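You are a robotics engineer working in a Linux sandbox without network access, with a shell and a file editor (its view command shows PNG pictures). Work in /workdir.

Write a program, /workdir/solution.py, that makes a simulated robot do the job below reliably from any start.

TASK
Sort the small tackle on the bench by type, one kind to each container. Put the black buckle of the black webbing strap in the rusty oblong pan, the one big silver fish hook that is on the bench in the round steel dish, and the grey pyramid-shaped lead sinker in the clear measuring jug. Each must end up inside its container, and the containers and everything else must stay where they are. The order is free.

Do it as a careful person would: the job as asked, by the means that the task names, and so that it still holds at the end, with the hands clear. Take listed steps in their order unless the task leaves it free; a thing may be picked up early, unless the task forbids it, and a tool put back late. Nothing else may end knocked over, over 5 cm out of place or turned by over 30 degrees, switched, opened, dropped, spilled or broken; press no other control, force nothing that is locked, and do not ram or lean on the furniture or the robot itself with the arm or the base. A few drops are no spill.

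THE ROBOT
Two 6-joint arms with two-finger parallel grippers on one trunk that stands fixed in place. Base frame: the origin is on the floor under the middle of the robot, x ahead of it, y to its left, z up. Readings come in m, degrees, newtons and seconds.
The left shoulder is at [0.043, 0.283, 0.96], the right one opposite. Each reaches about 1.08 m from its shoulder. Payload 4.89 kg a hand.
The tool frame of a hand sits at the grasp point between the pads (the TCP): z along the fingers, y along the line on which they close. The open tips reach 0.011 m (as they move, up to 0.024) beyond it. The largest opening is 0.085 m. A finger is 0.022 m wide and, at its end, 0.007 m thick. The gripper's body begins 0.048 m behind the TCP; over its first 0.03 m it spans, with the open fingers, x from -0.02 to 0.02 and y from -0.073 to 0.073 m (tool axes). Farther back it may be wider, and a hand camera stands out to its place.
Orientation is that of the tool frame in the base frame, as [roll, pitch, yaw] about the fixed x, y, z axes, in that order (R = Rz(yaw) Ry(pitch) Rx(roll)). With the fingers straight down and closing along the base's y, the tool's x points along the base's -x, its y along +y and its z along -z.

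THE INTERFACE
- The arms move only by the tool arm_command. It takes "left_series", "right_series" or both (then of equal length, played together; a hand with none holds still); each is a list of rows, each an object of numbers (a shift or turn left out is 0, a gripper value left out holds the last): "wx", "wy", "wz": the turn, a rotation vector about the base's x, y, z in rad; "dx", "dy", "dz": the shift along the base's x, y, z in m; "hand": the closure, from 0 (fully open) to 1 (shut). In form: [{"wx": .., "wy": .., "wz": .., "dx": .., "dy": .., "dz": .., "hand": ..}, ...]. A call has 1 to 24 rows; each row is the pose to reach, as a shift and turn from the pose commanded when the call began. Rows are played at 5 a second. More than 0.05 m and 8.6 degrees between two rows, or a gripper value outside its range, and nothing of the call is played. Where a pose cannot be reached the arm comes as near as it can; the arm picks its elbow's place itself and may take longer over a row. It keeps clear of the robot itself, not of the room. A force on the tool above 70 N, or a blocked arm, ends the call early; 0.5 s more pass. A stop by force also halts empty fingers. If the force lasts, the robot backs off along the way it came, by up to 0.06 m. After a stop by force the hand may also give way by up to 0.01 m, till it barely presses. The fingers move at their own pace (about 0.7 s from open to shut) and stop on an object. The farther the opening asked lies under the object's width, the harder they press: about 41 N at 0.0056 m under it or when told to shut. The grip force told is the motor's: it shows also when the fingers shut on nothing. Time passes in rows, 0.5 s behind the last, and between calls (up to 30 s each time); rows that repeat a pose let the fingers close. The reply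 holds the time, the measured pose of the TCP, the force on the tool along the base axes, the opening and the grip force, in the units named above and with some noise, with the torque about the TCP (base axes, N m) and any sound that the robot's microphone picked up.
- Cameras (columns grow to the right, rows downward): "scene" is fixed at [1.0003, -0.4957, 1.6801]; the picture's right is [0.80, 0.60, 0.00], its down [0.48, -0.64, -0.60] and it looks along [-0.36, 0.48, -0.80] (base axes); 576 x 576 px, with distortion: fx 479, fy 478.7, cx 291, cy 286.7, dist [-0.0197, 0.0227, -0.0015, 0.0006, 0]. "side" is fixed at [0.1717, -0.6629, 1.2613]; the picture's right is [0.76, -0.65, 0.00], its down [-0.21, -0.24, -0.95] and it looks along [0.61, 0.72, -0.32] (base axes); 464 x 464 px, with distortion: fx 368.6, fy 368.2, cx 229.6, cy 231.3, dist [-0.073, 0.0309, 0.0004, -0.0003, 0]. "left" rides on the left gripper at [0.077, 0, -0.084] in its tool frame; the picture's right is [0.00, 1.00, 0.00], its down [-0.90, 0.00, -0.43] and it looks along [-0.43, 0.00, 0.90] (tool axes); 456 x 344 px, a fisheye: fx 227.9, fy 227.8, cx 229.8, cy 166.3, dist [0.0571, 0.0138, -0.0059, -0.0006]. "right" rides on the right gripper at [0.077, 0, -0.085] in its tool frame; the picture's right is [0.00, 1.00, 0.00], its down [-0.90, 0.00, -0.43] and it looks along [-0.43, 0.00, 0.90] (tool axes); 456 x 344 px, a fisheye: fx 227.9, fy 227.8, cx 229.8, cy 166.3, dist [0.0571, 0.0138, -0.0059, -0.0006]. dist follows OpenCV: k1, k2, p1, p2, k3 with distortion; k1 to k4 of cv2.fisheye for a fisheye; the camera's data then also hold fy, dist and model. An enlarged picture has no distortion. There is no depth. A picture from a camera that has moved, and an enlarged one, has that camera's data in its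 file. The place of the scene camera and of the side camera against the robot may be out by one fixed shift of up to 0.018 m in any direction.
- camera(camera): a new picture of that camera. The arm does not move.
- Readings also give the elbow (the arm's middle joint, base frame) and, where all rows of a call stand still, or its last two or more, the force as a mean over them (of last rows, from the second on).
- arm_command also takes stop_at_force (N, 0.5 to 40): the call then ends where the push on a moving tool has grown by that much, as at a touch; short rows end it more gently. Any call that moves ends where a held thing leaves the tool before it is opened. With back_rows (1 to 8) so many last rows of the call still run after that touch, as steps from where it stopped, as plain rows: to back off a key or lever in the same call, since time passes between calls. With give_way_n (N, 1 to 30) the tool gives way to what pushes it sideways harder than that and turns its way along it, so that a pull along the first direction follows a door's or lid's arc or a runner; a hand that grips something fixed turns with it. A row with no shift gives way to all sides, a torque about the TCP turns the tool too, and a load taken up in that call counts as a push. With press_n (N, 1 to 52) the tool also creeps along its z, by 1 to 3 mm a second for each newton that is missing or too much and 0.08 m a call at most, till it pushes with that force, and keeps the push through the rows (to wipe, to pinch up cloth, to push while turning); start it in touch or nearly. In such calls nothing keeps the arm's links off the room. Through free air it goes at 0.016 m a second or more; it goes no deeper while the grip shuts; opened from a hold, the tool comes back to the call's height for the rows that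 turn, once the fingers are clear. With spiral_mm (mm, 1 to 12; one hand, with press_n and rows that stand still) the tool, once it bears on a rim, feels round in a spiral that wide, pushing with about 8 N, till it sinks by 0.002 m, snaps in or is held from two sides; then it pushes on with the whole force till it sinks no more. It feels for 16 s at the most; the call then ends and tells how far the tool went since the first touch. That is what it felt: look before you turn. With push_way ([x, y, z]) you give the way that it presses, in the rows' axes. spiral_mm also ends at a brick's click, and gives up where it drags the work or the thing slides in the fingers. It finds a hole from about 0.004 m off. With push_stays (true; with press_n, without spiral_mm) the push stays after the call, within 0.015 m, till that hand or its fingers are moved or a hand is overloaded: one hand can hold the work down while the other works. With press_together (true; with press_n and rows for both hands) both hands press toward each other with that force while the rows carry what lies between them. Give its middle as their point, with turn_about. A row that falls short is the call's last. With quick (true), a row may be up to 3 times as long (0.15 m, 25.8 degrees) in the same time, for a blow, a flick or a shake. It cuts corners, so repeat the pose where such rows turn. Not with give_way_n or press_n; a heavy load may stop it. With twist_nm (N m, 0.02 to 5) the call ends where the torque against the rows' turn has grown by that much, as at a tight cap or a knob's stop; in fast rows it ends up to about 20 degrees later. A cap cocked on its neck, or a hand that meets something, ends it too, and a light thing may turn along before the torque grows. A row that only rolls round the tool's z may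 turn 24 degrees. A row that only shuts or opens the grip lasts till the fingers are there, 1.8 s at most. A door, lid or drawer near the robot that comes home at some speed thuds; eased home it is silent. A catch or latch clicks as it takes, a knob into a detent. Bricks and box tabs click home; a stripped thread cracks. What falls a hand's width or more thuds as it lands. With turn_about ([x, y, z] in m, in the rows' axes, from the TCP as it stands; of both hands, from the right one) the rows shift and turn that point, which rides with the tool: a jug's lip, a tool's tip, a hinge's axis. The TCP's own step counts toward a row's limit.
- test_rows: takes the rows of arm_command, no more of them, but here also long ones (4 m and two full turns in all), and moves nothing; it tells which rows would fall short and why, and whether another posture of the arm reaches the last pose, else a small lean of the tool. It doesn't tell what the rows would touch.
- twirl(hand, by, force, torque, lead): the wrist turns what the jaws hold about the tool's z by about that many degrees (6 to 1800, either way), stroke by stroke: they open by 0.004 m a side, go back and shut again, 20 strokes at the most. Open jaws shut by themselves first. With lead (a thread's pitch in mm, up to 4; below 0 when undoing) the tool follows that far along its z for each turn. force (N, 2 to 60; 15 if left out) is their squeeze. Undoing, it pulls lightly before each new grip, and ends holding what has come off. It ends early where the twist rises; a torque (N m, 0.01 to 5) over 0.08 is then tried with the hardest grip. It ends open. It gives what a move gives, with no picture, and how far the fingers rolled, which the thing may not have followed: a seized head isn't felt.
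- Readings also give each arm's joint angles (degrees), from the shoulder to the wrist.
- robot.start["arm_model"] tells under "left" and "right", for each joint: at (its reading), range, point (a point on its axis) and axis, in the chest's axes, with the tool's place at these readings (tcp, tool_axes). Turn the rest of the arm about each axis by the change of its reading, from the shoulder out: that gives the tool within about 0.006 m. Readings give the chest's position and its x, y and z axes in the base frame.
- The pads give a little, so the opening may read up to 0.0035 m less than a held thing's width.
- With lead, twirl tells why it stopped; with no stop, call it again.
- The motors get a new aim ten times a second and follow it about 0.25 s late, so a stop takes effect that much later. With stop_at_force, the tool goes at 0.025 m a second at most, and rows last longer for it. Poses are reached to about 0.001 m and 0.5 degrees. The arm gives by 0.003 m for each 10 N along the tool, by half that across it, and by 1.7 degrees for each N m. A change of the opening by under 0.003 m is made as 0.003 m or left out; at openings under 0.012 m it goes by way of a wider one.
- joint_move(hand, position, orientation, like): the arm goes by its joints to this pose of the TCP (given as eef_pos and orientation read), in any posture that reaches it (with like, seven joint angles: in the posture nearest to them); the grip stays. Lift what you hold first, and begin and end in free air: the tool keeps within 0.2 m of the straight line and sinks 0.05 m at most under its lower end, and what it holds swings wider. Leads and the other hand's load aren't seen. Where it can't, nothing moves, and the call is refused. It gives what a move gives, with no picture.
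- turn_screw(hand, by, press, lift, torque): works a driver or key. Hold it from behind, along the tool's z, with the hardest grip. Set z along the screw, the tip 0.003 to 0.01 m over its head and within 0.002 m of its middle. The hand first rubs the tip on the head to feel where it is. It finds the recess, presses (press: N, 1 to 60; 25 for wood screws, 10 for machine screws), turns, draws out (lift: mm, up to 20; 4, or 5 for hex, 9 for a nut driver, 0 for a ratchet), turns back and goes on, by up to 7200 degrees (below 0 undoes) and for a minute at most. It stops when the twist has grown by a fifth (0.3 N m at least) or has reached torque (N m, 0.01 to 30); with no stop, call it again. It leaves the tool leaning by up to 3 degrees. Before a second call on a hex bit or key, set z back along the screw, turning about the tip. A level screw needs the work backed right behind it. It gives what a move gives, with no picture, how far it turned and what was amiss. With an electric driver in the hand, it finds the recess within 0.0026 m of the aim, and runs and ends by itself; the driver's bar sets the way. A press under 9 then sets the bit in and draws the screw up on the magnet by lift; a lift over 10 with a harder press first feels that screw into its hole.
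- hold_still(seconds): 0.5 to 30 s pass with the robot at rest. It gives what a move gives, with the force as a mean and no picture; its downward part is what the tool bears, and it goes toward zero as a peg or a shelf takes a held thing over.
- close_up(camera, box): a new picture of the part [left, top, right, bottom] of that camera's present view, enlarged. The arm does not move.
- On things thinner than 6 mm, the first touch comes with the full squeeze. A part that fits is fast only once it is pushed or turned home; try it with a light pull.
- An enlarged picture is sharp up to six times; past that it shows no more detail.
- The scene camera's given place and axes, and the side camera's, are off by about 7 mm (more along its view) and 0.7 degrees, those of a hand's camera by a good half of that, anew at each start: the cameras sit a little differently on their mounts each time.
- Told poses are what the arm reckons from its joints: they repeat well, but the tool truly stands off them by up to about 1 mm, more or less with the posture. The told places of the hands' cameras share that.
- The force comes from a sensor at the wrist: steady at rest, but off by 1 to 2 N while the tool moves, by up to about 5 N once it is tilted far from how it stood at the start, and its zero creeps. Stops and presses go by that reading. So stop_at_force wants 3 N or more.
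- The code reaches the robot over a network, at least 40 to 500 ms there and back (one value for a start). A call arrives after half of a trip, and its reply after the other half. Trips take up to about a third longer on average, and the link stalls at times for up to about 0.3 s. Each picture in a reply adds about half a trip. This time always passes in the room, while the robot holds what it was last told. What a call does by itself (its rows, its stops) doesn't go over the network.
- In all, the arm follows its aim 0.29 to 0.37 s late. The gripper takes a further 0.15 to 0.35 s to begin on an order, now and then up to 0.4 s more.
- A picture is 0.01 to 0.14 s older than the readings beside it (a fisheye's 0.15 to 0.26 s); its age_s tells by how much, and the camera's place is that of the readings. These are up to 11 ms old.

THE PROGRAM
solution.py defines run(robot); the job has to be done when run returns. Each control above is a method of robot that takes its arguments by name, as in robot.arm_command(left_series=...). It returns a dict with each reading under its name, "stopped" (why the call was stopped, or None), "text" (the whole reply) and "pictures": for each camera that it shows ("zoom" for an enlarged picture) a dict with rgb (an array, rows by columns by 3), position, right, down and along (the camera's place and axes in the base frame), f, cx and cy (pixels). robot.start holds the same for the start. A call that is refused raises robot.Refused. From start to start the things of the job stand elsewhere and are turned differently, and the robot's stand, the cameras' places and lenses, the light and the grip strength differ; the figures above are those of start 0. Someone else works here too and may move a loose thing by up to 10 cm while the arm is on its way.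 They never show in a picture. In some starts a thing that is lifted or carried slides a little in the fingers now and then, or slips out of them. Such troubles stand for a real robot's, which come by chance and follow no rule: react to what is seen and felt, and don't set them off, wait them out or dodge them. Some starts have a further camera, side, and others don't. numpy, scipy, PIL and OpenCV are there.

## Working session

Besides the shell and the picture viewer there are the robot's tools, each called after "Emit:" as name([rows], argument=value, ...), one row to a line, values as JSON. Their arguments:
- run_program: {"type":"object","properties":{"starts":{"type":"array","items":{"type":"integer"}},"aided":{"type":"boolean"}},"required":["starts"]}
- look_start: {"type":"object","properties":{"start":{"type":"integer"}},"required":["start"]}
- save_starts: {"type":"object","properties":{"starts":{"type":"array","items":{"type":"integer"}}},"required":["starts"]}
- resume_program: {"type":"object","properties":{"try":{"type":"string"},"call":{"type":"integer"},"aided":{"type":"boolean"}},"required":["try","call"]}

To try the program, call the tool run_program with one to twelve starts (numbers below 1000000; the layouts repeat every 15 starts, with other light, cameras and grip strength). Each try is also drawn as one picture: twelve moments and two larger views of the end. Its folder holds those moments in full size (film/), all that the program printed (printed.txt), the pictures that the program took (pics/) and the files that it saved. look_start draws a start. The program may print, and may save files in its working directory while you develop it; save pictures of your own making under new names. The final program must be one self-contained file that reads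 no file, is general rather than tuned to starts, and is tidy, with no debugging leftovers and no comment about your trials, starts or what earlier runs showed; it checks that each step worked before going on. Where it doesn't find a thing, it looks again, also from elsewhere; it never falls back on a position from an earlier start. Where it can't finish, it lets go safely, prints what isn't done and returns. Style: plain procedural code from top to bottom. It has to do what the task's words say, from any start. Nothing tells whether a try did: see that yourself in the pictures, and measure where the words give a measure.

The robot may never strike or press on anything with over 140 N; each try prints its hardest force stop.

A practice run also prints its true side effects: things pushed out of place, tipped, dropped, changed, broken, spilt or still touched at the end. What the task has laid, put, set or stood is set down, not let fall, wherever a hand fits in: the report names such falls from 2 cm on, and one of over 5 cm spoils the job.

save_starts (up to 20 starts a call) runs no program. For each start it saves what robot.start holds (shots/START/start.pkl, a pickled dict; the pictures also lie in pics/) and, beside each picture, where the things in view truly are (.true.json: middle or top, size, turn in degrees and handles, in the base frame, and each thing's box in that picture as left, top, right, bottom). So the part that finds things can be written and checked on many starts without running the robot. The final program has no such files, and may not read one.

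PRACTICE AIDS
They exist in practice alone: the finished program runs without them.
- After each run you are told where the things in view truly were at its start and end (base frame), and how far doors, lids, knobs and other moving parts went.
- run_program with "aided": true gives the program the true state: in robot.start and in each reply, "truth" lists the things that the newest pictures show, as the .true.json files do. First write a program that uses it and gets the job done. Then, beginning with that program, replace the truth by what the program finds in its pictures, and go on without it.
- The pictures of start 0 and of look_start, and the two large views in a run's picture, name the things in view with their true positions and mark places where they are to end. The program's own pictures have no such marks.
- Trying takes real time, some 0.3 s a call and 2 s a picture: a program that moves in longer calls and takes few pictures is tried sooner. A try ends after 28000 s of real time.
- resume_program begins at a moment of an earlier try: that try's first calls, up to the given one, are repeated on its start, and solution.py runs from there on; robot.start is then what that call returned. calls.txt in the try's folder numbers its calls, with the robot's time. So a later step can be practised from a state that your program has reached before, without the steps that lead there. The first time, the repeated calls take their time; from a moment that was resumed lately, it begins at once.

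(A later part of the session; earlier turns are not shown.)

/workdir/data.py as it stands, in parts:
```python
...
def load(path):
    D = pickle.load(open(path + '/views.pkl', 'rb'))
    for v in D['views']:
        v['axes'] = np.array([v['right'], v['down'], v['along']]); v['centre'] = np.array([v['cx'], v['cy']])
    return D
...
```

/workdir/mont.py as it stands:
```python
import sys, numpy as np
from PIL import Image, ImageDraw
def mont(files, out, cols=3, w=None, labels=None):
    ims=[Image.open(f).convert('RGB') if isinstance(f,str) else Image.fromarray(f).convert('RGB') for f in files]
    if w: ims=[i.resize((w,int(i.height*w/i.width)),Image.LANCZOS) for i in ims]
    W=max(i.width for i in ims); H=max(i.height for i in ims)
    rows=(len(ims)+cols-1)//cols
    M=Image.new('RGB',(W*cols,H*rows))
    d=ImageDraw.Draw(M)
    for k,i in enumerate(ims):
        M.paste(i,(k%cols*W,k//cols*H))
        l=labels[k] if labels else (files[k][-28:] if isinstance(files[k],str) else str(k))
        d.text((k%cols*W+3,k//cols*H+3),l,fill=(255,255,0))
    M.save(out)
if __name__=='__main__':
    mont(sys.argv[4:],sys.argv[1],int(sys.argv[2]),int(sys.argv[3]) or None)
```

Emit:
run_program(starts=[69,70,71,72,73,74,75,76,77,78,79,80])

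```text
start 69: the program ran to its end; ended at 372 s after 159 calls; force stops 0; side effects: none; picture: runs/024_start69/film.png
truly, at the start (base frame, m): strap buckle middle [0.643, 0.007, 0.812], turned -111.0 degrees; rusty loaf pan middle [0.511, -0.173, 0.835], turned 96.0 degrees; big fishing hook middle [0.531, 0.362, 0.81], turned 64.0 degrees; steel parts dish middle [0.755, 0.289, 0.828], turned 156.0 degrees; small lead pyramid sinker middle [0.465, 0.272, 0.817], turned 104.0 degrees; measuring jug middle [0.713, -0.209, 0.88], turned 175.0 degrees; drive head switch middle [0.783, 0.428, 0.898], turned to -0.0 degrees (shut 0.0, open 48.0); speed dial middle [0.79, 0.496, 0.889], turned to 0.0 degrees (shut 0.0, open 240.0); take-up switch middle [0.78, 0.563, 0.898], turned to -0.0 degrees (shut 0.0, open 48.0); counter zero key middle [0.851, 0.424, 0.879], slid to -0.0 (shut 0.0, open 0.002); power switch middle [0.779, 0.623, 0.898], turned to -0.0 degrees (shut 0.0, open 48.0)
truly, at the end (base frame, m): strap buckle middle [0.516, -0.212, 0.817], turned -165.0 degrees; rusty loaf pan middle [0.511, -0.173, 0.835], turned 96.0 degrees; big fishing hook middle [0.755, 0.291, 0.823], turned 67.0 degrees; steel parts dish middle [0.755, 0.289, 0.828], turned 156.0 degrees; small lead pyramid sinker middle [0.719, -0.225, 0.819], turned -139.0 degrees; measuring jug middle [0.712, -0.21, 0.88], turned 175.0 degrees
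truly, parts that move: drive head switch turns from 0 (shut) to 48 (open) degrees: -0 at the start, -0 to -0 on the way, -0 at the end; speed dial turns from 0 (shut) to 240 (open) degrees: 0 at the start, 0 to 0 on the way, 0 at the end; take-up switch turns from 0 (shut) to 48 (open) degrees: -0 at the start, -0 to -0 on the way, -0 at the end; counter zero key slides from 0 (shut) to 2 (open) mm: -0 at the start, -0 to -0 on the way, -0 at the end; power switch turns from 0 (shut) to 48 (open) degrees: -0 at the start, -0 to -0 on the way, -0 at the end; tool drawer slides from 0 (shut) to 320 (open) mm: 0 at the start, 0 to 0 on the way, 0 at the end; degreaser bottle trigger turns from 0 (shut) to 20 (open) degrees: -0 at the start, -0 to -0 on the way, -0 at the end; kitchen scale tare button slides from 0 (shut) to 2 (open) mm: -0 at the start, -0 to -0 on the way, -0 at the end
The sinker lies in the jug.
The hook lies in the dish.
The buckle lies in the pan.

start 70: the program ran to its end; ended at 381 s after 157 calls; force stops 0; side effects: none; picture: runs/024_start70/film.png
truly, at the start (base frame, m): strap buckle middle [0.532, 0.065, 0.799], turned 155.0 degrees; rusty loaf pan middle [0.578, -0.258, 0.823], turned -62.0 degrees; big fishing hook middle [0.6, 0.351, 0.796], turned -103.0 degrees; steel parts dish middle [0.781, 0.248, 0.815], turned 164.0 degrees; small lead pyramid sinker middle [0.542, 0.321, 0.803], turned 172.0 degrees; measuring jug middle [0.808, -0.317, 0.866], turned -20.0 degrees; black webbing strap middle [0.499, 0.07, 0.797], its own corners [[0.577, 0.034, 0.795], [0.585, 0.05, 0.795], [0.521, 0.075, 0.796], [0.513, 0.091, 0.796]], 87% lying open; blue tub lid middle [0.837, -0.089, 0.851], turned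 -91.0 degrees
truly, at the end (base frame, m): strap buckle middle [0.595, -0.295, 0.803], turned 169.0 degrees; rusty loaf pan middle [0.578, -0.258, 0.823], turned -62.0 degrees; big fishing hook middle [0.78, 0.247, 0.81], turned -70.0 degrees; steel parts dish middle [0.781, 0.248, 0.815], turned 164.0 degrees; small lead pyramid sinker middle [0.792, -0.323, 0.803], turned -171.0 degrees; measuring jug middle [0.808, -0.32, 0.866], turned -19.0 degrees; black webbing strap middle [0.548, -0.284, 0.814], its own corners [[0.646, -0.314, 0.802], [0.649, -0.296, 0.805], [0.466, -0.245, 0.795], [0.458, -0.262, 0.795]], 85% lying open
truly, parts that move: drive head switch turns from 0 (shut) to 48 (open) degrees: -0 at the start, -0 to -0 on the way, -0 at the end; speed dial turns from 0 (shut) to 240 (open) degrees: 0 at the start, 0 to 0 on the way, 0 at the end; counter zero key slides from 0 (shut) to 2 (open) mm: -0 at the start, -0 to -0 on the way, -0 at the end; take-up switch turns from 0 (shut) to 48 (open) degrees: -0 at the start, -0 to -0 on the way, -0 at the end; tool drawer slides from 0 (shut) to 320 (open) mm: 0 at the start, 0 to 0 on the way, 0 at the end; power switch turns from 0 (shut) to 48 (open) degrees: -0 at the start, -0 to -0 on the way, -0 at the end; kitchen scale tare button slides from 0 (shut) to 2 (open) mm: -0 at the start, -0 to -0 on the way, -0 at the end; degreaser bottle trigger turns from 0 (shut) to 20 (open) degrees: -0 at the start, -0 to -0 on the way, -0 at the end
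The sinker lies in the jug.
The hook lies in the dish.
The buckle lies in the pan.

start 71: the program ran to its end; ended at 284 s after 134 calls; force stops 0; side effects: none; picture: runs/024_start71/film.png
truly, at the start (base frame, m): strap buckle middle [0.609, 0.125, 0.795], turned 166.0 degrees; rusty loaf pan middle [0.589, -0.157, 0.819], turned -84.0 degrees; big fishing hook middle [0.645, 0.262, 0.792], turned 162.0 degrees; steel parts dish middle [0.934, 0.179, 0.81], turned -6.0 degrees; small lead pyramid sinker middle [0.525, 0.08, 0.8], turned -62.0 degrees; measuring jug middle [0.774, -0.321, 0.863], turned 151.0 degrees
truly, at the end (base frame, m): strap buckle middle [0.592, -0.199, 0.8], turned 144.0 degrees; rusty loaf pan middle [0.589, -0.157, 0.819], turned -84.0 degrees; big fishing hook middle [0.936, 0.18, 0.805], turned 166.0 degrees; steel parts dish middle [0.934, 0.179, 0.81], turned -6.0 degrees; small lead pyramid sinker middle [0.797, -0.334, 0.804], turned -146.0 degrees; measuring jug middle [0.774, -0.321, 0.863], turned 151.0 degrees
truly, parts that move: drive head switch turns from 0 (shut) to 48 (open) degrees: -0 at the start, -0 to -0 on the way, -0 at the end; speed dial turns from 0 (shut) to 240 (open) degrees: 0 at the start, 0 to 0 on the way, 0 at the end; counter zero key slides from 0 (shut) to 2 (open) mm: -0 at the start, -0 to -0 on the way, -0 at the end; take-up switch turns from 0 (shut) to 48 (open) degrees: -0 at the start, -0 to -0 on the way, -0 at the end; tool drawer slides from 0 (shut) to 320 (open) mm: 0 at the start, 0 to 0 on the way, 0 at the end; power switch turns from 0 (shut) to 48 (open) degrees: -0 at the start, -0 to -0 on the way, -0 at the end; degreaser bottle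 trigger turns from 0 (shut) to 20 (open) degrees: -0 at the start, -0 to -0 on the way, -0 at the end; tackle drawer slides from 0 (shut) to 320 (open) mm: 0 at the start, 0 to 0 on the way, 0 at the end
The sinker lies in the jug.
The hook lies in the dish.
The buckle lies in the pan.

start 72: the program ran to its end; ended at 306 s after 137 calls; force stops 0; side effects: none; picture: runs/024_start72/film.png
truly, at the start (base frame, m): strap buckle middle [0.571, 0.096, 0.81], turned -9.0 degrees; rusty loaf pan middle [0.598, -0.123, 0.834], turned 161.0 degrees; big fishing hook middle [0.464, 0.041, 0.807], turned 99.0 degrees; steel parts dish middle [0.702, 0.259, 0.827], turned -162.0 degrees; small lead pyramid sinker middle [0.483, 0.227, 0.815], turned 50.0 degrees; measuring jug middle [0.85, -0.219, 0.877], turned 114.0 degrees; blue tub lid middle [0.818, -0.031, 0.862], turned -86.0 degrees
truly, at the end (base frame, m): strap buckle middle [0.636, -0.135, 0.814], turned 41.0 degrees; rusty loaf pan middle [0.598, -0.123, 0.834], turned 161.0 degrees; big fishing hook middle [0.703, 0.26, 0.822], turned 101.0 degrees; steel parts dish middle [0.702, 0.259, 0.827], turned -162.0 degrees; small lead pyramid sinker middle [0.869, -0.239, 0.819], turned 56.0 degrees; measuring jug middle [0.85, -0.219, 0.877], turned 114.0 degrees
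truly, parts that move: drive head switch turns from 0 (shut) to 48 (open) degrees: -0 at the start, -0 to -0 on the way, -0 at the end; speed dial turns from 0 (shut) to 240 (open) degrees: 0 at the start, 0 to 0 on the way, 0 at the end; counter zero key slides from 0 (shut) to 2 (open) mm: -0 at the start, -0 to -0 on the way, -0 at the end; take-up switch turns from 0 (shut) to 48 (open) degrees: -0 at the start, -0 to -0 on the way, -0 at the end; tool drawer slides from 0 (shut) to 320 (open) mm: 0 at the start, 0 to 0 on the way, 0 at the end; power switch turns from 0 (shut) to 48 (open) degrees: -0 at the start, -0 to -0 on the way, -0 at the end; degreaser bottle trigger turns from 0 (shut) to 20 (open) degrees: -0 at the start, -0 to -0 on the way, -0 at the end; kitchen scale tare button slides from 0 (shut) to 2 (open) mm: -0 at the start, -0 to -0 on the way, -0 at the end
The sinker lies in the jug.
The hook lies in the dish.
The buckle lies in the pan.

start 73: the program ran to its end; ended at 294 s after 138 calls; force stops 0; side effects: none; picture: runs/024_start73/film.png
truly, at the start (base frame, m): strap buckle middle [0.6, 0.089, 0.808], turned -25.0 degrees; rusty loaf pan middle [0.623, -0.188, 0.831], turned 57.0 degrees; big fishing hook middle [0.457, 0.27, 0.805], turned 104.0 degrees; steel parts dish middle [0.714, 0.313, 0.825], turned 26.0 degrees; small lead pyramid sinker middle [0.477, 0.122, 0.812], turned -86.0 degrees; measuring jug middle [0.857, -0.271, 0.875], turned -178.0 degrees
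truly, at the end (base frame, m): strap buckle middle [0.604, -0.223, 0.812], turned -41.0 degrees; rusty loaf pan middle [0.623, -0.188, 0.831], turned 57.0 degrees; big fishing hook middle [0.715, 0.315, 0.82], turned 104.0 degrees; steel parts dish middle [0.714, 0.313, 0.825], turned 26.0 degrees; small lead pyramid sinker middle [0.883, -0.28, 0.813], turned -92.0 degrees; measuring jug middle [0.859, -0.272, 0.875], turned -178.0 degrees
truly, parts that move: drive head switch turns from 0 (shut) to 48 (open) degrees: -0 at the start, -0 to -0 on the way, -0 at the end; speed dial turns from 0 (shut) to 240 (open) degrees: 0 at the start, 0 to 0 on the way, 0 at the end; counter zero key slides from 0 (shut) to 2 (open) mm: -0 at the start, -0 to -0 on the way, -0 at the end; take-up switch turns from 0 (shut) to 48 (open) degrees: -0 at the start, -0 to -0 on the way, -0 at the end; tool drawer slides from 0 (shut) to 320 (open) mm: 0 at the start, 0 to 0 on the way, 0 at the end; power switch turns from 0 (shut) to 48 (open) degrees: -0 at the start, -0 to -0 on the way, -0 at the end; degreaser bottle trigger turns from 0 (shut) to 20 (open) degrees: -0 at the start, -0 to -0 on the way, -0 at the end; kitchen scale tare button slides from 0 (shut) to 2 (open) mm: -0 at the start, -0 to -0 on the way, -0 at the end
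The sinker lies in the jug.
The hook lies in the dish.
The buckle lies in the pan.

start 74: the program ran to its end; ended at 286 s after 138 calls; force stops 0; side effects: none; picture: runs/024_start74/film.png
truly, at the start (base frame, m): strap buckle middle [0.507, 0.098, 0.8], turned -150.0 degrees; rusty loaf pan middle [0.562, -0.182, 0.822], turned 114.0 degrees; big fishing hook middle [0.703, 0.223, 0.797], turned 14.0 degrees; steel parts dish middle [0.864, 0.32, 0.816], turned 4.0 degrees; small lead pyramid sinker middle [0.461, 0.199, 0.804], turned -22.0 degrees; measuring jug middle [0.806, -0.226, 0.867], turned 179.0 degrees; black webbing strap middle [0.484, 0.075, 0.798], its own corners [[0.558, 0.117, 0.795], [0.549, 0.133, 0.795], [0.489, 0.097, 0.796], [0.471, 0.099, 0.796]], 88% lying open
truly, at the end (base frame, m): strap buckle middle [0.579, -0.218, 0.805], turned -159.0 degrees; rusty loaf pan middle [0.562, -0.182, 0.822], turned 114.0 degrees; big fishing hook middle [0.865, 0.319, 0.811], turned 17.0 degrees; steel parts dish middle [0.864, 0.32, 0.816], turned 4.0 degrees; small lead pyramid sinker middle [0.835, -0.251, 0.808], turned 118.0 degrees; measuring jug middle [0.807, -0.224, 0.867], turned 179.0 degrees
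truly, parts that move: drive head switch turns from 0 (shut) to 48 (open) degrees: -0 at the start, -0 to -0 on the way, -0 at the end; counter zero key slides from 0 (shut) to 2 (open) mm: -0 at the start, -0 to -0 on the way, -0 at the end; speed dial turns from 0 (shut) to 240 (open) degrees: 0 at the start, 0 to 0 on the way, 0 at the end; take-up switch turns from 0 (shut) to 48 (open) degrees: -0 at the start, -0 to -0 on the way, -0 at the end; tool drawer slides from 0 (shut) to 320 (open) mm: 0 at the start, 0 to 0 on the way, 0 at the end; degreaser bottle trigger turns from 0 (shut) to 20 (open) degrees: -0 at the start, -0 to -0 on the way, -0 at the end; power switch turns from 0 (shut) to 48 (open) degrees: -0 at the start, -0 to -0 on the way, -0 at the end; kitchen scale tare button slides from 0 (shut) to 2 (open) mm: -0 at the start, -0 to -0 on the way, -0 at the end
The sinker lies in the jug.
The hook lies in the dish.
The buckle lies in the pan.

start 75: the program ran to its end; ended at 295 s after 136 calls; force stops 0; side effects: none; picture: runs/024_start75/film.png
truly, at the start (base frame, m): strap buckle middle [0.652, 0.255, 0.801], turned -46.0 degrees; rusty loaf pan middle [0.655, -0.231, 0.826], turned -175.0 degrees; big fishing hook middle [0.713, 0.153, 0.798], turned -143.0 degrees; steel parts dish middle [0.888, 0.227, 0.819], turned 180.0 degrees; small lead pyramid sinker middle [0.569, 0.031, 0.806], turned 6.0 degrees; measuring jug middle [0.889, -0.248, 0.869], turned -11.0 degrees; black webbing strap middle [0.68, 0.238, 0.8], its own corners [[0.621, 0.3, 0.797], [0.608, 0.287, 0.797], [0.657, 0.237, 0.798], [0.661, 0.219, 0.798]], 88% lying open; drive head switch middle [0.854, 0.403, 0.887], turned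 to -0.0 degrees (shut 0.0, open 48.0)
truly, at the end (base frame, m): strap buckle middle [0.615, -0.233, 0.807], turned -57.0 degrees; rusty loaf pan middle [0.655, -0.231, 0.826], turned -175.0 degrees; big fishing hook middle [0.887, 0.228, 0.813], turned -145.0 degrees; steel parts dish middle [0.888, 0.227, 0.819], turned 180.0 degrees; small lead pyramid sinker middle [0.854, -0.25, 0.81], turned -23.0 degrees; measuring jug middle [0.889, -0.248, 0.869], turned -11.0 degrees
truly, parts that move: drive head switch turns from 0 (shut) to 48 (open) degrees: -0 at the start, -0 to -0 on the way, -0 at the end; speed dial turns from 0 (shut) to 240 (open) degrees: 0 at the start, 0 to 0 on the way, 0 at the end; counter zero key slides from 0 (shut) to 2 (open) mm: -0 at the start, -0 to -0 on the way, -0 at the end; tool drawer slides from 0 (shut) to 320 (open) mm: 0 at the start, 0 to 0 on the way, 0 at the end; take-up switch turns from 0 (shut) to 48 (open) degrees: -0 at the start, -0 to -0 on the way, -0 at the end; power switch turns from 0 (shut) to 48 (open) degrees: -0 at the start, -0 to -0 on the way, -0 at the end; kitchen scale tare button slides from 0 (shut) to 2 (open) mm: -0 at the start, -0 to -0 on the way, -0 at the end; degreaser bottle trigger turns from 0 (shut) to 20 (open) degrees: -0 at the start, -0 to -0 on the way, -0 at the end
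The sinker lies in the jug.
The hook lies in the dish.
The buckle lies in the pan.

start 76: the program ran to its end; ended at 335 s after 137 calls; force stops 0; side effects: none; picture: runs/024_start76/film.png
truly, at the start (base frame, m): strap buckle middle [0.718, 0.26, 0.805], turned 66.0 degrees; rusty loaf pan middle [0.668, -0.157, 0.829], turned 132.0 degrees; big fishing hook middle [0.709, 0.481, 0.802], turned -166.0 degrees; steel parts dish middle [0.916, 0.357, 0.821], turned -88.0 degrees; small lead pyramid sinker middle [0.66, 0.047, 0.81], turned 118.0 degrees; measuring jug middle [0.892, -0.169, 0.873], turned 113.0 degrees
truly, at the end (base frame, m): strap buckle middle [0.695, -0.187, 0.809], turned 40.0 degrees; rusty loaf pan middle [0.669, -0.158, 0.829], turned 132.0 degrees; big fishing hook middle [0.915, 0.358, 0.816], turned -164.0 degrees; steel parts dish middle [0.916, 0.357, 0.821], turned -88.0 degrees; small lead pyramid sinker middle [0.882, -0.191, 0.827], turned 126.0 degrees; measuring jug middle [0.887, -0.172, 0.873], turned 111.0 degrees
truly, parts that move: drive head switch turns from 0 (shut) to 48 (open) degrees: -0 at the start, -0 to -0 on the way, -0 at the end; speed dial turns from 0 (shut) to 240 (open) degrees: 0 at the start, 0 to 0 on the way, 0 at the end; counter zero key slides from 0 (shut) to 2 (open) mm: -0 at the start, -0 to -0 on the way, -0 at the end; tool drawer slides from 0 (shut) to 320 (open) mm: 0 at the start, 0 to 0 on the way, 0 at the end; take-up switch turns from 0 (shut) to 48 (open) degrees: -0 at the start, -0 to -0 on the way, -0 at the end; power switch turns from 0 (shut) to 48 (open) degrees: -0 at the start, -0 to -0 on the way, -0 at the end; kitchen scale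 tare button slides from 0 (shut) to 2 (open) mm: -0 at the start, -0 to -0 on the way, -0 at the end; degreaser bottle trigger turns from 0 (shut) to 20 (open) degrees: -0 at the start, -0 to -0 on the way, -0 at the end
The sinker lies in the jug.
The hook lies in the dish.
The buckle lies in the pan.

start 77: the program ran to its end; ended at 344 s after 157 calls; force stops 0; side effects: none; picture: runs/024_start77/film.png
truly, at the start (base frame, m): strap buckle middle [0.603, 0.046, 0.799], turned -85.0 degrees; rusty loaf pan middle [0.608, -0.194, 0.824], turned 172.0 degrees; big fishing hook middle [0.559, 0.488, 0.796], turned 104.0 degrees; steel parts dish middle [0.922, 0.225, 0.814], turned 84.0 degrees; small lead pyramid sinker middle [0.722, 0.297, 0.803], turned 120.0 degrees; measuring jug middle [0.808, -0.294, 0.867], turned -91.0 degrees
truly, at the end (base frame, m): strap buckle middle [0.647, -0.199, 0.804], turned -66.0 degrees; rusty loaf pan middle [0.608, -0.194, 0.824], turned 172.0 degrees; big fishing hook middle [0.923, 0.226, 0.809], turned 106.0 degrees; steel parts dish middle [0.922, 0.225, 0.814], turned 84.0 degrees; small lead pyramid sinker middle [0.819, -0.258, 0.807], turned 35.0 degrees; measuring jug middle [0.808, -0.294, 0.867], turned -91.0 degrees
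truly, parts that move: drive head switch turns from 0 (shut) to 48 (open) degrees: -0 at the start, -0 to -0 on the way, -0 at the end; speed dial turns from 0 (shut) to 240 (open) degrees: 0 at the start, 0 to 0 on the way, 0 at the end; counter zero key slides from 0 (shut) to 2 (open) mm: -0 at the start, -0 to -0 on the way, -0 at the end; take-up switch turns from 0 (shut) to 48 (open) degrees: -0 at the start, -0 to -0 on the way, -0 at the end; tool drawer slides from 0 (shut) to 320 (open) mm: 0 at the start, 0 to 0 on the way, 0 at the end; power switch turns from 0 (shut) to 48 (open) degrees: -0 at the start, -0 to -0 on the way, -0 at the end; kitchen scale tare button slides from 0 (shut) to 2 (open) mm: -0 at the start, -0 to -0 on the way, -0 at the end; degreaser bottle trigger turns from 0 (shut) to 20 (open) degrees: -0 at the start, -0 to -0 on the way, -0 at the end
The sinker lies in the jug.
The hook lies in the dish.
The buckle lies in the pan.

start 78: the program ran to its end; ended at 327 s after 156 calls; force stops 0; side effects: none; picture: runs/024_start78/film.png
truly, at the start (base frame, m): strap buckle middle [0.686, 0.279, 0.798], turned 83.0 degrees; rusty loaf pan middle [0.57, -0.01, 0.821], turned -174.0 degrees; big fishing hook middle [0.507, 0.113, 0.795], turned -133.0 degrees; steel parts dish middle [0.801, 0.307, 0.813], turned -178.0 degrees; small lead pyramid sinker middle [0.644, 0.394, 0.804], turned 132.0 degrees; measuring jug middle [0.864, -0.192, 0.866], turned -160.0 degrees
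truly, at the end (base frame, m): strap buckle middle [0.532, -0.012, 0.802], turned 47.0 degrees; rusty loaf pan middle [0.57, -0.01, 0.821], turned -174.0 degrees; big fishing hook middle [0.8, 0.308, 0.808], turned -135.0 degrees; steel parts dish middle [0.801, 0.307, 0.813], turned -178.0 degrees; small lead pyramid sinker middle [0.883, -0.176, 0.808], turned 74.0 degrees; measuring jug middle [0.863, -0.191, 0.866], turned -166.0 degrees
truly, parts that move: drive head switch turns from 0 (shut) to 48 (open) degrees: -0 at the start, -0 to -0 on the way, -0 at the end; speed dial turns from 0 (shut) to 240 (open) degrees: 0 at the start, 0 to 0 on the way, 0 at the end; counter zero key slides from 0 (shut) to 2 (open) mm: -0 at the start, -0 to -0 on the way, -0 at the end; take-up switch turns from 0 (shut) to 48 (open) degrees: -0 at the start, -0 to -0 on the way, -0 at the end; tool drawer slides from 0 (shut) to 320 (open) mm: 0 at the start, 0 to 0 on the way, 0 at the end; power switch turns from 0 (shut) to 48 (open) degrees: -0 at the start, -0 to -0 on the way, -0 at the end; kitchen scale tare button slides from 0 (shut) to 2 (open) mm: -0 at the start, -0 to -0 on the way, -0 at the end; degreaser bottle trigger turns from 0 (shut) to 20 (open) degrees: -0 at the start, -0 to -0 on the way, -0 at the end
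The sinker lies in the jug.
The hook lies in the dish.
The buckle lies in the pan.

start 79: the program ran to its end; ended at 323 s after 155 calls; force stops 0; side effects: none; picture: runs/024_start79/film.png
truly, at the start (base frame, m): strap buckle middle [0.625, -0.022, 0.802], turned -152.0 degrees; rusty loaf pan middle [0.564, -0.219, 0.825], turned -78.0 degrees; big fishing hook middle [0.702, 0.422, 0.799], turned 149.0 degrees; steel parts dish middle [0.933, 0.179, 0.819], turned 107.0 degrees; small lead pyramid sinker middle [0.522, 0.069, 0.807], turned 34.0 degrees; measuring jug middle [0.754, -0.364, 0.87], turned 160.0 degrees
truly, at the end (base frame, m): strap buckle middle [0.572, -0.259, 0.806], turned -137.0 degrees; rusty loaf pan middle [0.564, -0.219, 0.825], turned -78.0 degrees; big fishing hook middle [0.934, 0.176, 0.814], turned -171.0 degrees; steel parts dish middle [0.933, 0.179, 0.819], turned 107.0 degrees; small lead pyramid sinker middle [0.769, -0.373, 0.809], turned -29.0 degrees; measuring jug middle [0.753, -0.364, 0.87], turned 160.0 degrees
truly, parts that move: drive head switch turns from 0 (shut) to 48 (open) degrees: -0 at the start, -0 to -0 on the way, -0 at the end; speed dial turns from 0 (shut) to 240 (open) degrees: 0 at the start, 0 to 0 on the way, 0 at the end; take-up switch turns from 0 (shut) to 48 (open) degrees: -0 at the start, -0 to -0 on the way, -0 at the end; tool drawer slides from 0 (shut) to 320 (open) mm: 0 at the start, 0 to 0 on the way, 0 at the end; counter zero key slides from 0 (shut) to 2 (open) mm: -0 at the start, -0 to -0 on the way, -0 at the end; power switch turns from 0 (shut) to 48 (open) degrees: -0 at the start, -0 to -0 on the way, -0 at the end; degreaser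 bottle trigger turns from 0 (shut) to 20 (open) degrees: -0 at the start, -0 to -0 on the way, -0 at the end; tackle drawer slides from 0 (shut) to 320 (open) mm: 0 at the start, 0 to 0 on the way, 0 at the end
The sinker lies in the jug.
The hook lies in the dish.
The buckle lies in the pan.

start 80: the program ran to its end; ended at 308 s after 138 calls; force stops 0; side effects: none; picture: runs/024_start80/film.png
truly, at the start (base frame, m): strap buckle middle [0.647, 0.112, 0.806], turned 156.0 degrees; rusty loaf pan middle [0.492, -0.291, 0.829], turned -87.0 degrees; big fishing hook middle [0.672, 0.181, 0.803], turned -130.0 degrees; steel parts dish middle [0.835, 0.202, 0.823], turned 90.0 degrees; small lead pyramid sinker middle [0.593, 0.288, 0.81], turned -156.0 degrees; measuring jug middle [0.747, -0.325, 0.873], turned 60.0 degrees; black webbing strap middle [0.614, 0.117, 0.804], its own corners [[0.692, 0.082, 0.801], [0.699, 0.098, 0.801], [0.635, 0.126, 0.803], [0.625, 0.142, 0.803]], 88% lying open; drive head switch middle [0.792, 0.338, 0.891], turned to -0.0 degrees (shut 0.0, open 48.0); speed dial middle [0.801, 0.406, 0.882], turned to 0.0 degrees (shut 0.0, open 240.0)
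truly, at the end (base frame, m): strap buckle middle [0.492, -0.337, 0.812], turned 140.0 degrees; rusty loaf pan middle [0.492, -0.291, 0.829], turned -87.0 degrees; big fishing hook middle [0.835, 0.202, 0.818], turned -129.0 degrees; steel parts dish middle [0.835, 0.202, 0.823], turned 90.0 degrees; small lead pyramid sinker middle [0.736, -0.362, 0.812], turned -165.0 degrees; measuring jug middle [0.747, -0.326, 0.873], turned 60.0 degrees; black webbing strap middle [0.48, -0.296, 0.808], its own corners [[0.526, -0.378, 0.81], [0.537, -0.364, 0.812], [0.462, -0.196, 0.826], [0.444, -0.198, 0.824]], 89% lying open
truly, parts that move: drive head switch turns from 0 (shut) to 48 (open) degrees: -0 at the start, -0 to -0 on the way, -0 at the end; speed dial turns from 0 (shut) to 240 (open) degrees: 0 at the start, 0 to 0 on the way, 0 at the end; counter zero key slides from 0 (shut) to 2 (open) mm: -0 at the start, -0 to -0 on the way, -0 at the end; take-up switch turns from 0 (shut) to 48 (open) degrees: -0 at the start, -0 to -0 on the way, -0 at the end; power switch turns from 0 (shut) to 48 (open) degrees: -0 at the start, -0 to -0 on the way, -0 at the end; tool drawer slides from 0 (shut) to 320 (open) mm: 0 at the start, 0 to 0 on the way, 0 at the end; kitchen scale tare button slides from 0 (shut) to 2 (open) mm: -0 at the start, -0 to -0 on the way, -0 at the end; degreaser bottle trigger turns from 0 (shut) to 20 (open) degrees: -0 at the start, -0 to -0 on the way, -0 at the end
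The sinker lies in the jug.
The hook lies in the dish.
The buckle lies in the pan.
```

```bash
cd /workdir && ls runs/024_start70 runs/024_start70/film; ls runs/024_start70/pics | wc -l; sed -n '50,58p' runs/024_start70/calls.txt; cut -d' ' -f4- runs/024_start*/calls.txt | sort | uniq -c | sort -rn | head; python - <<'E'
import cv2,numpy as np
from mont import mont
ims=[cv2.imread(f'runs/024_start{s}/film.png')[680:1000,220:520,::-1].copy() for s in range(69,81)]
mont(ims,'tmp/a.png',4,400,[str(s) for s in range(69,81)])
E
```

```text
runs/024_start70:
calls.txt
film
film.png
pics
printed.txt
solution.py

runs/024_start70/film:
00_0s.png
01_18s.png
02_40s.png
03_64s.png
04_109s.png
05_130s.png
06_156s.png
07_186s.png
08_222s.png
09_278s.png
10_330s.png
11_381s.png
86
50 135.3 s arm_command
51 137.2 s arm_command
52 139.0 s arm_command
53 141.1 s arm_command
54 146.8 s arm_command
55 147.3 s close_up
56 149.1 s arm_command
57 154.1 s arm_command
58 155.7 s arm_command
   1294 arm_command
    448 close_up
```

View /workdir/tmp/a.png

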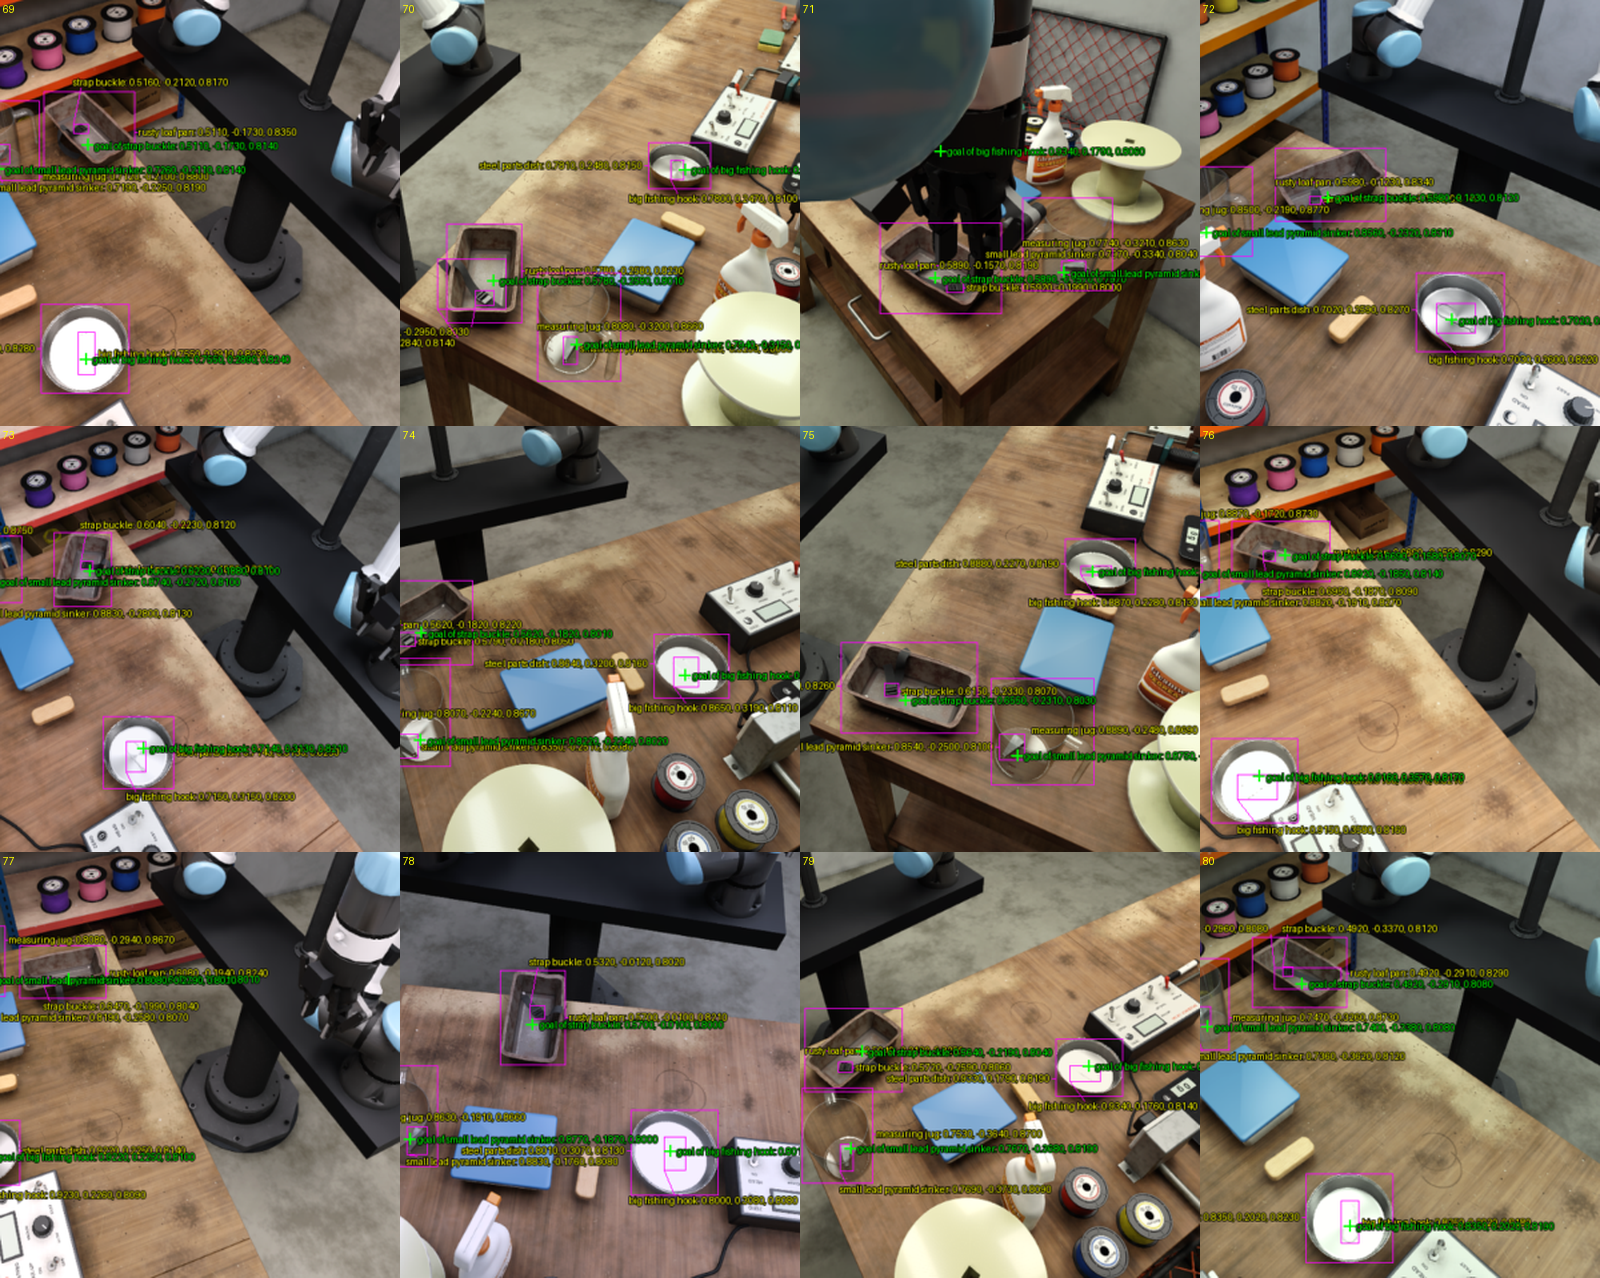

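```bash
cd /workdir && python - <<'E'
import cv2,numpy as np,glob,json
from mont import mont
ims=[];lab=[]
for s in (69,70,77,78,79):
    P=sorted(p for p in glob.glob(f'runs/024_start{s}/pics/*.png') if 'zoom' in p)
    J=[json.load(open(p[:-4]+'.json')) for p in P]
    fmax=max(j['f'] for j in J)
    near=[(p,j) for p,j in zip(P,J) if j['f']>0.98*fmax][:10]
    for p,j in near: ims.append(cv2.imread(p)[...,::-1].copy()); lab.append(f"{s} {p.split('/')[-1][:3]} {j['position'][0]:.2f},{j['position'][1]:.2f}")
mont(ims,'tmp/a.png',10,160,lab)
for p in sorted(glob.glob('runs/024_start71/pics/000_*.json')): print(p, json.load(open(p))['position'])
E
```

```text
runs/024_start71/pics/000_left.json [0.3587, 0.1913, 1.3238]
runs/024_start71/pics/000_right.json [0.3798, -0.1313, 1.2651]
runs/024_start71/pics/000_scene.json [0.16, -0.6002, 1.4498]
runs/024_start71/pics/000_side.json [1.1208, 0.6482, 1.1713]
```

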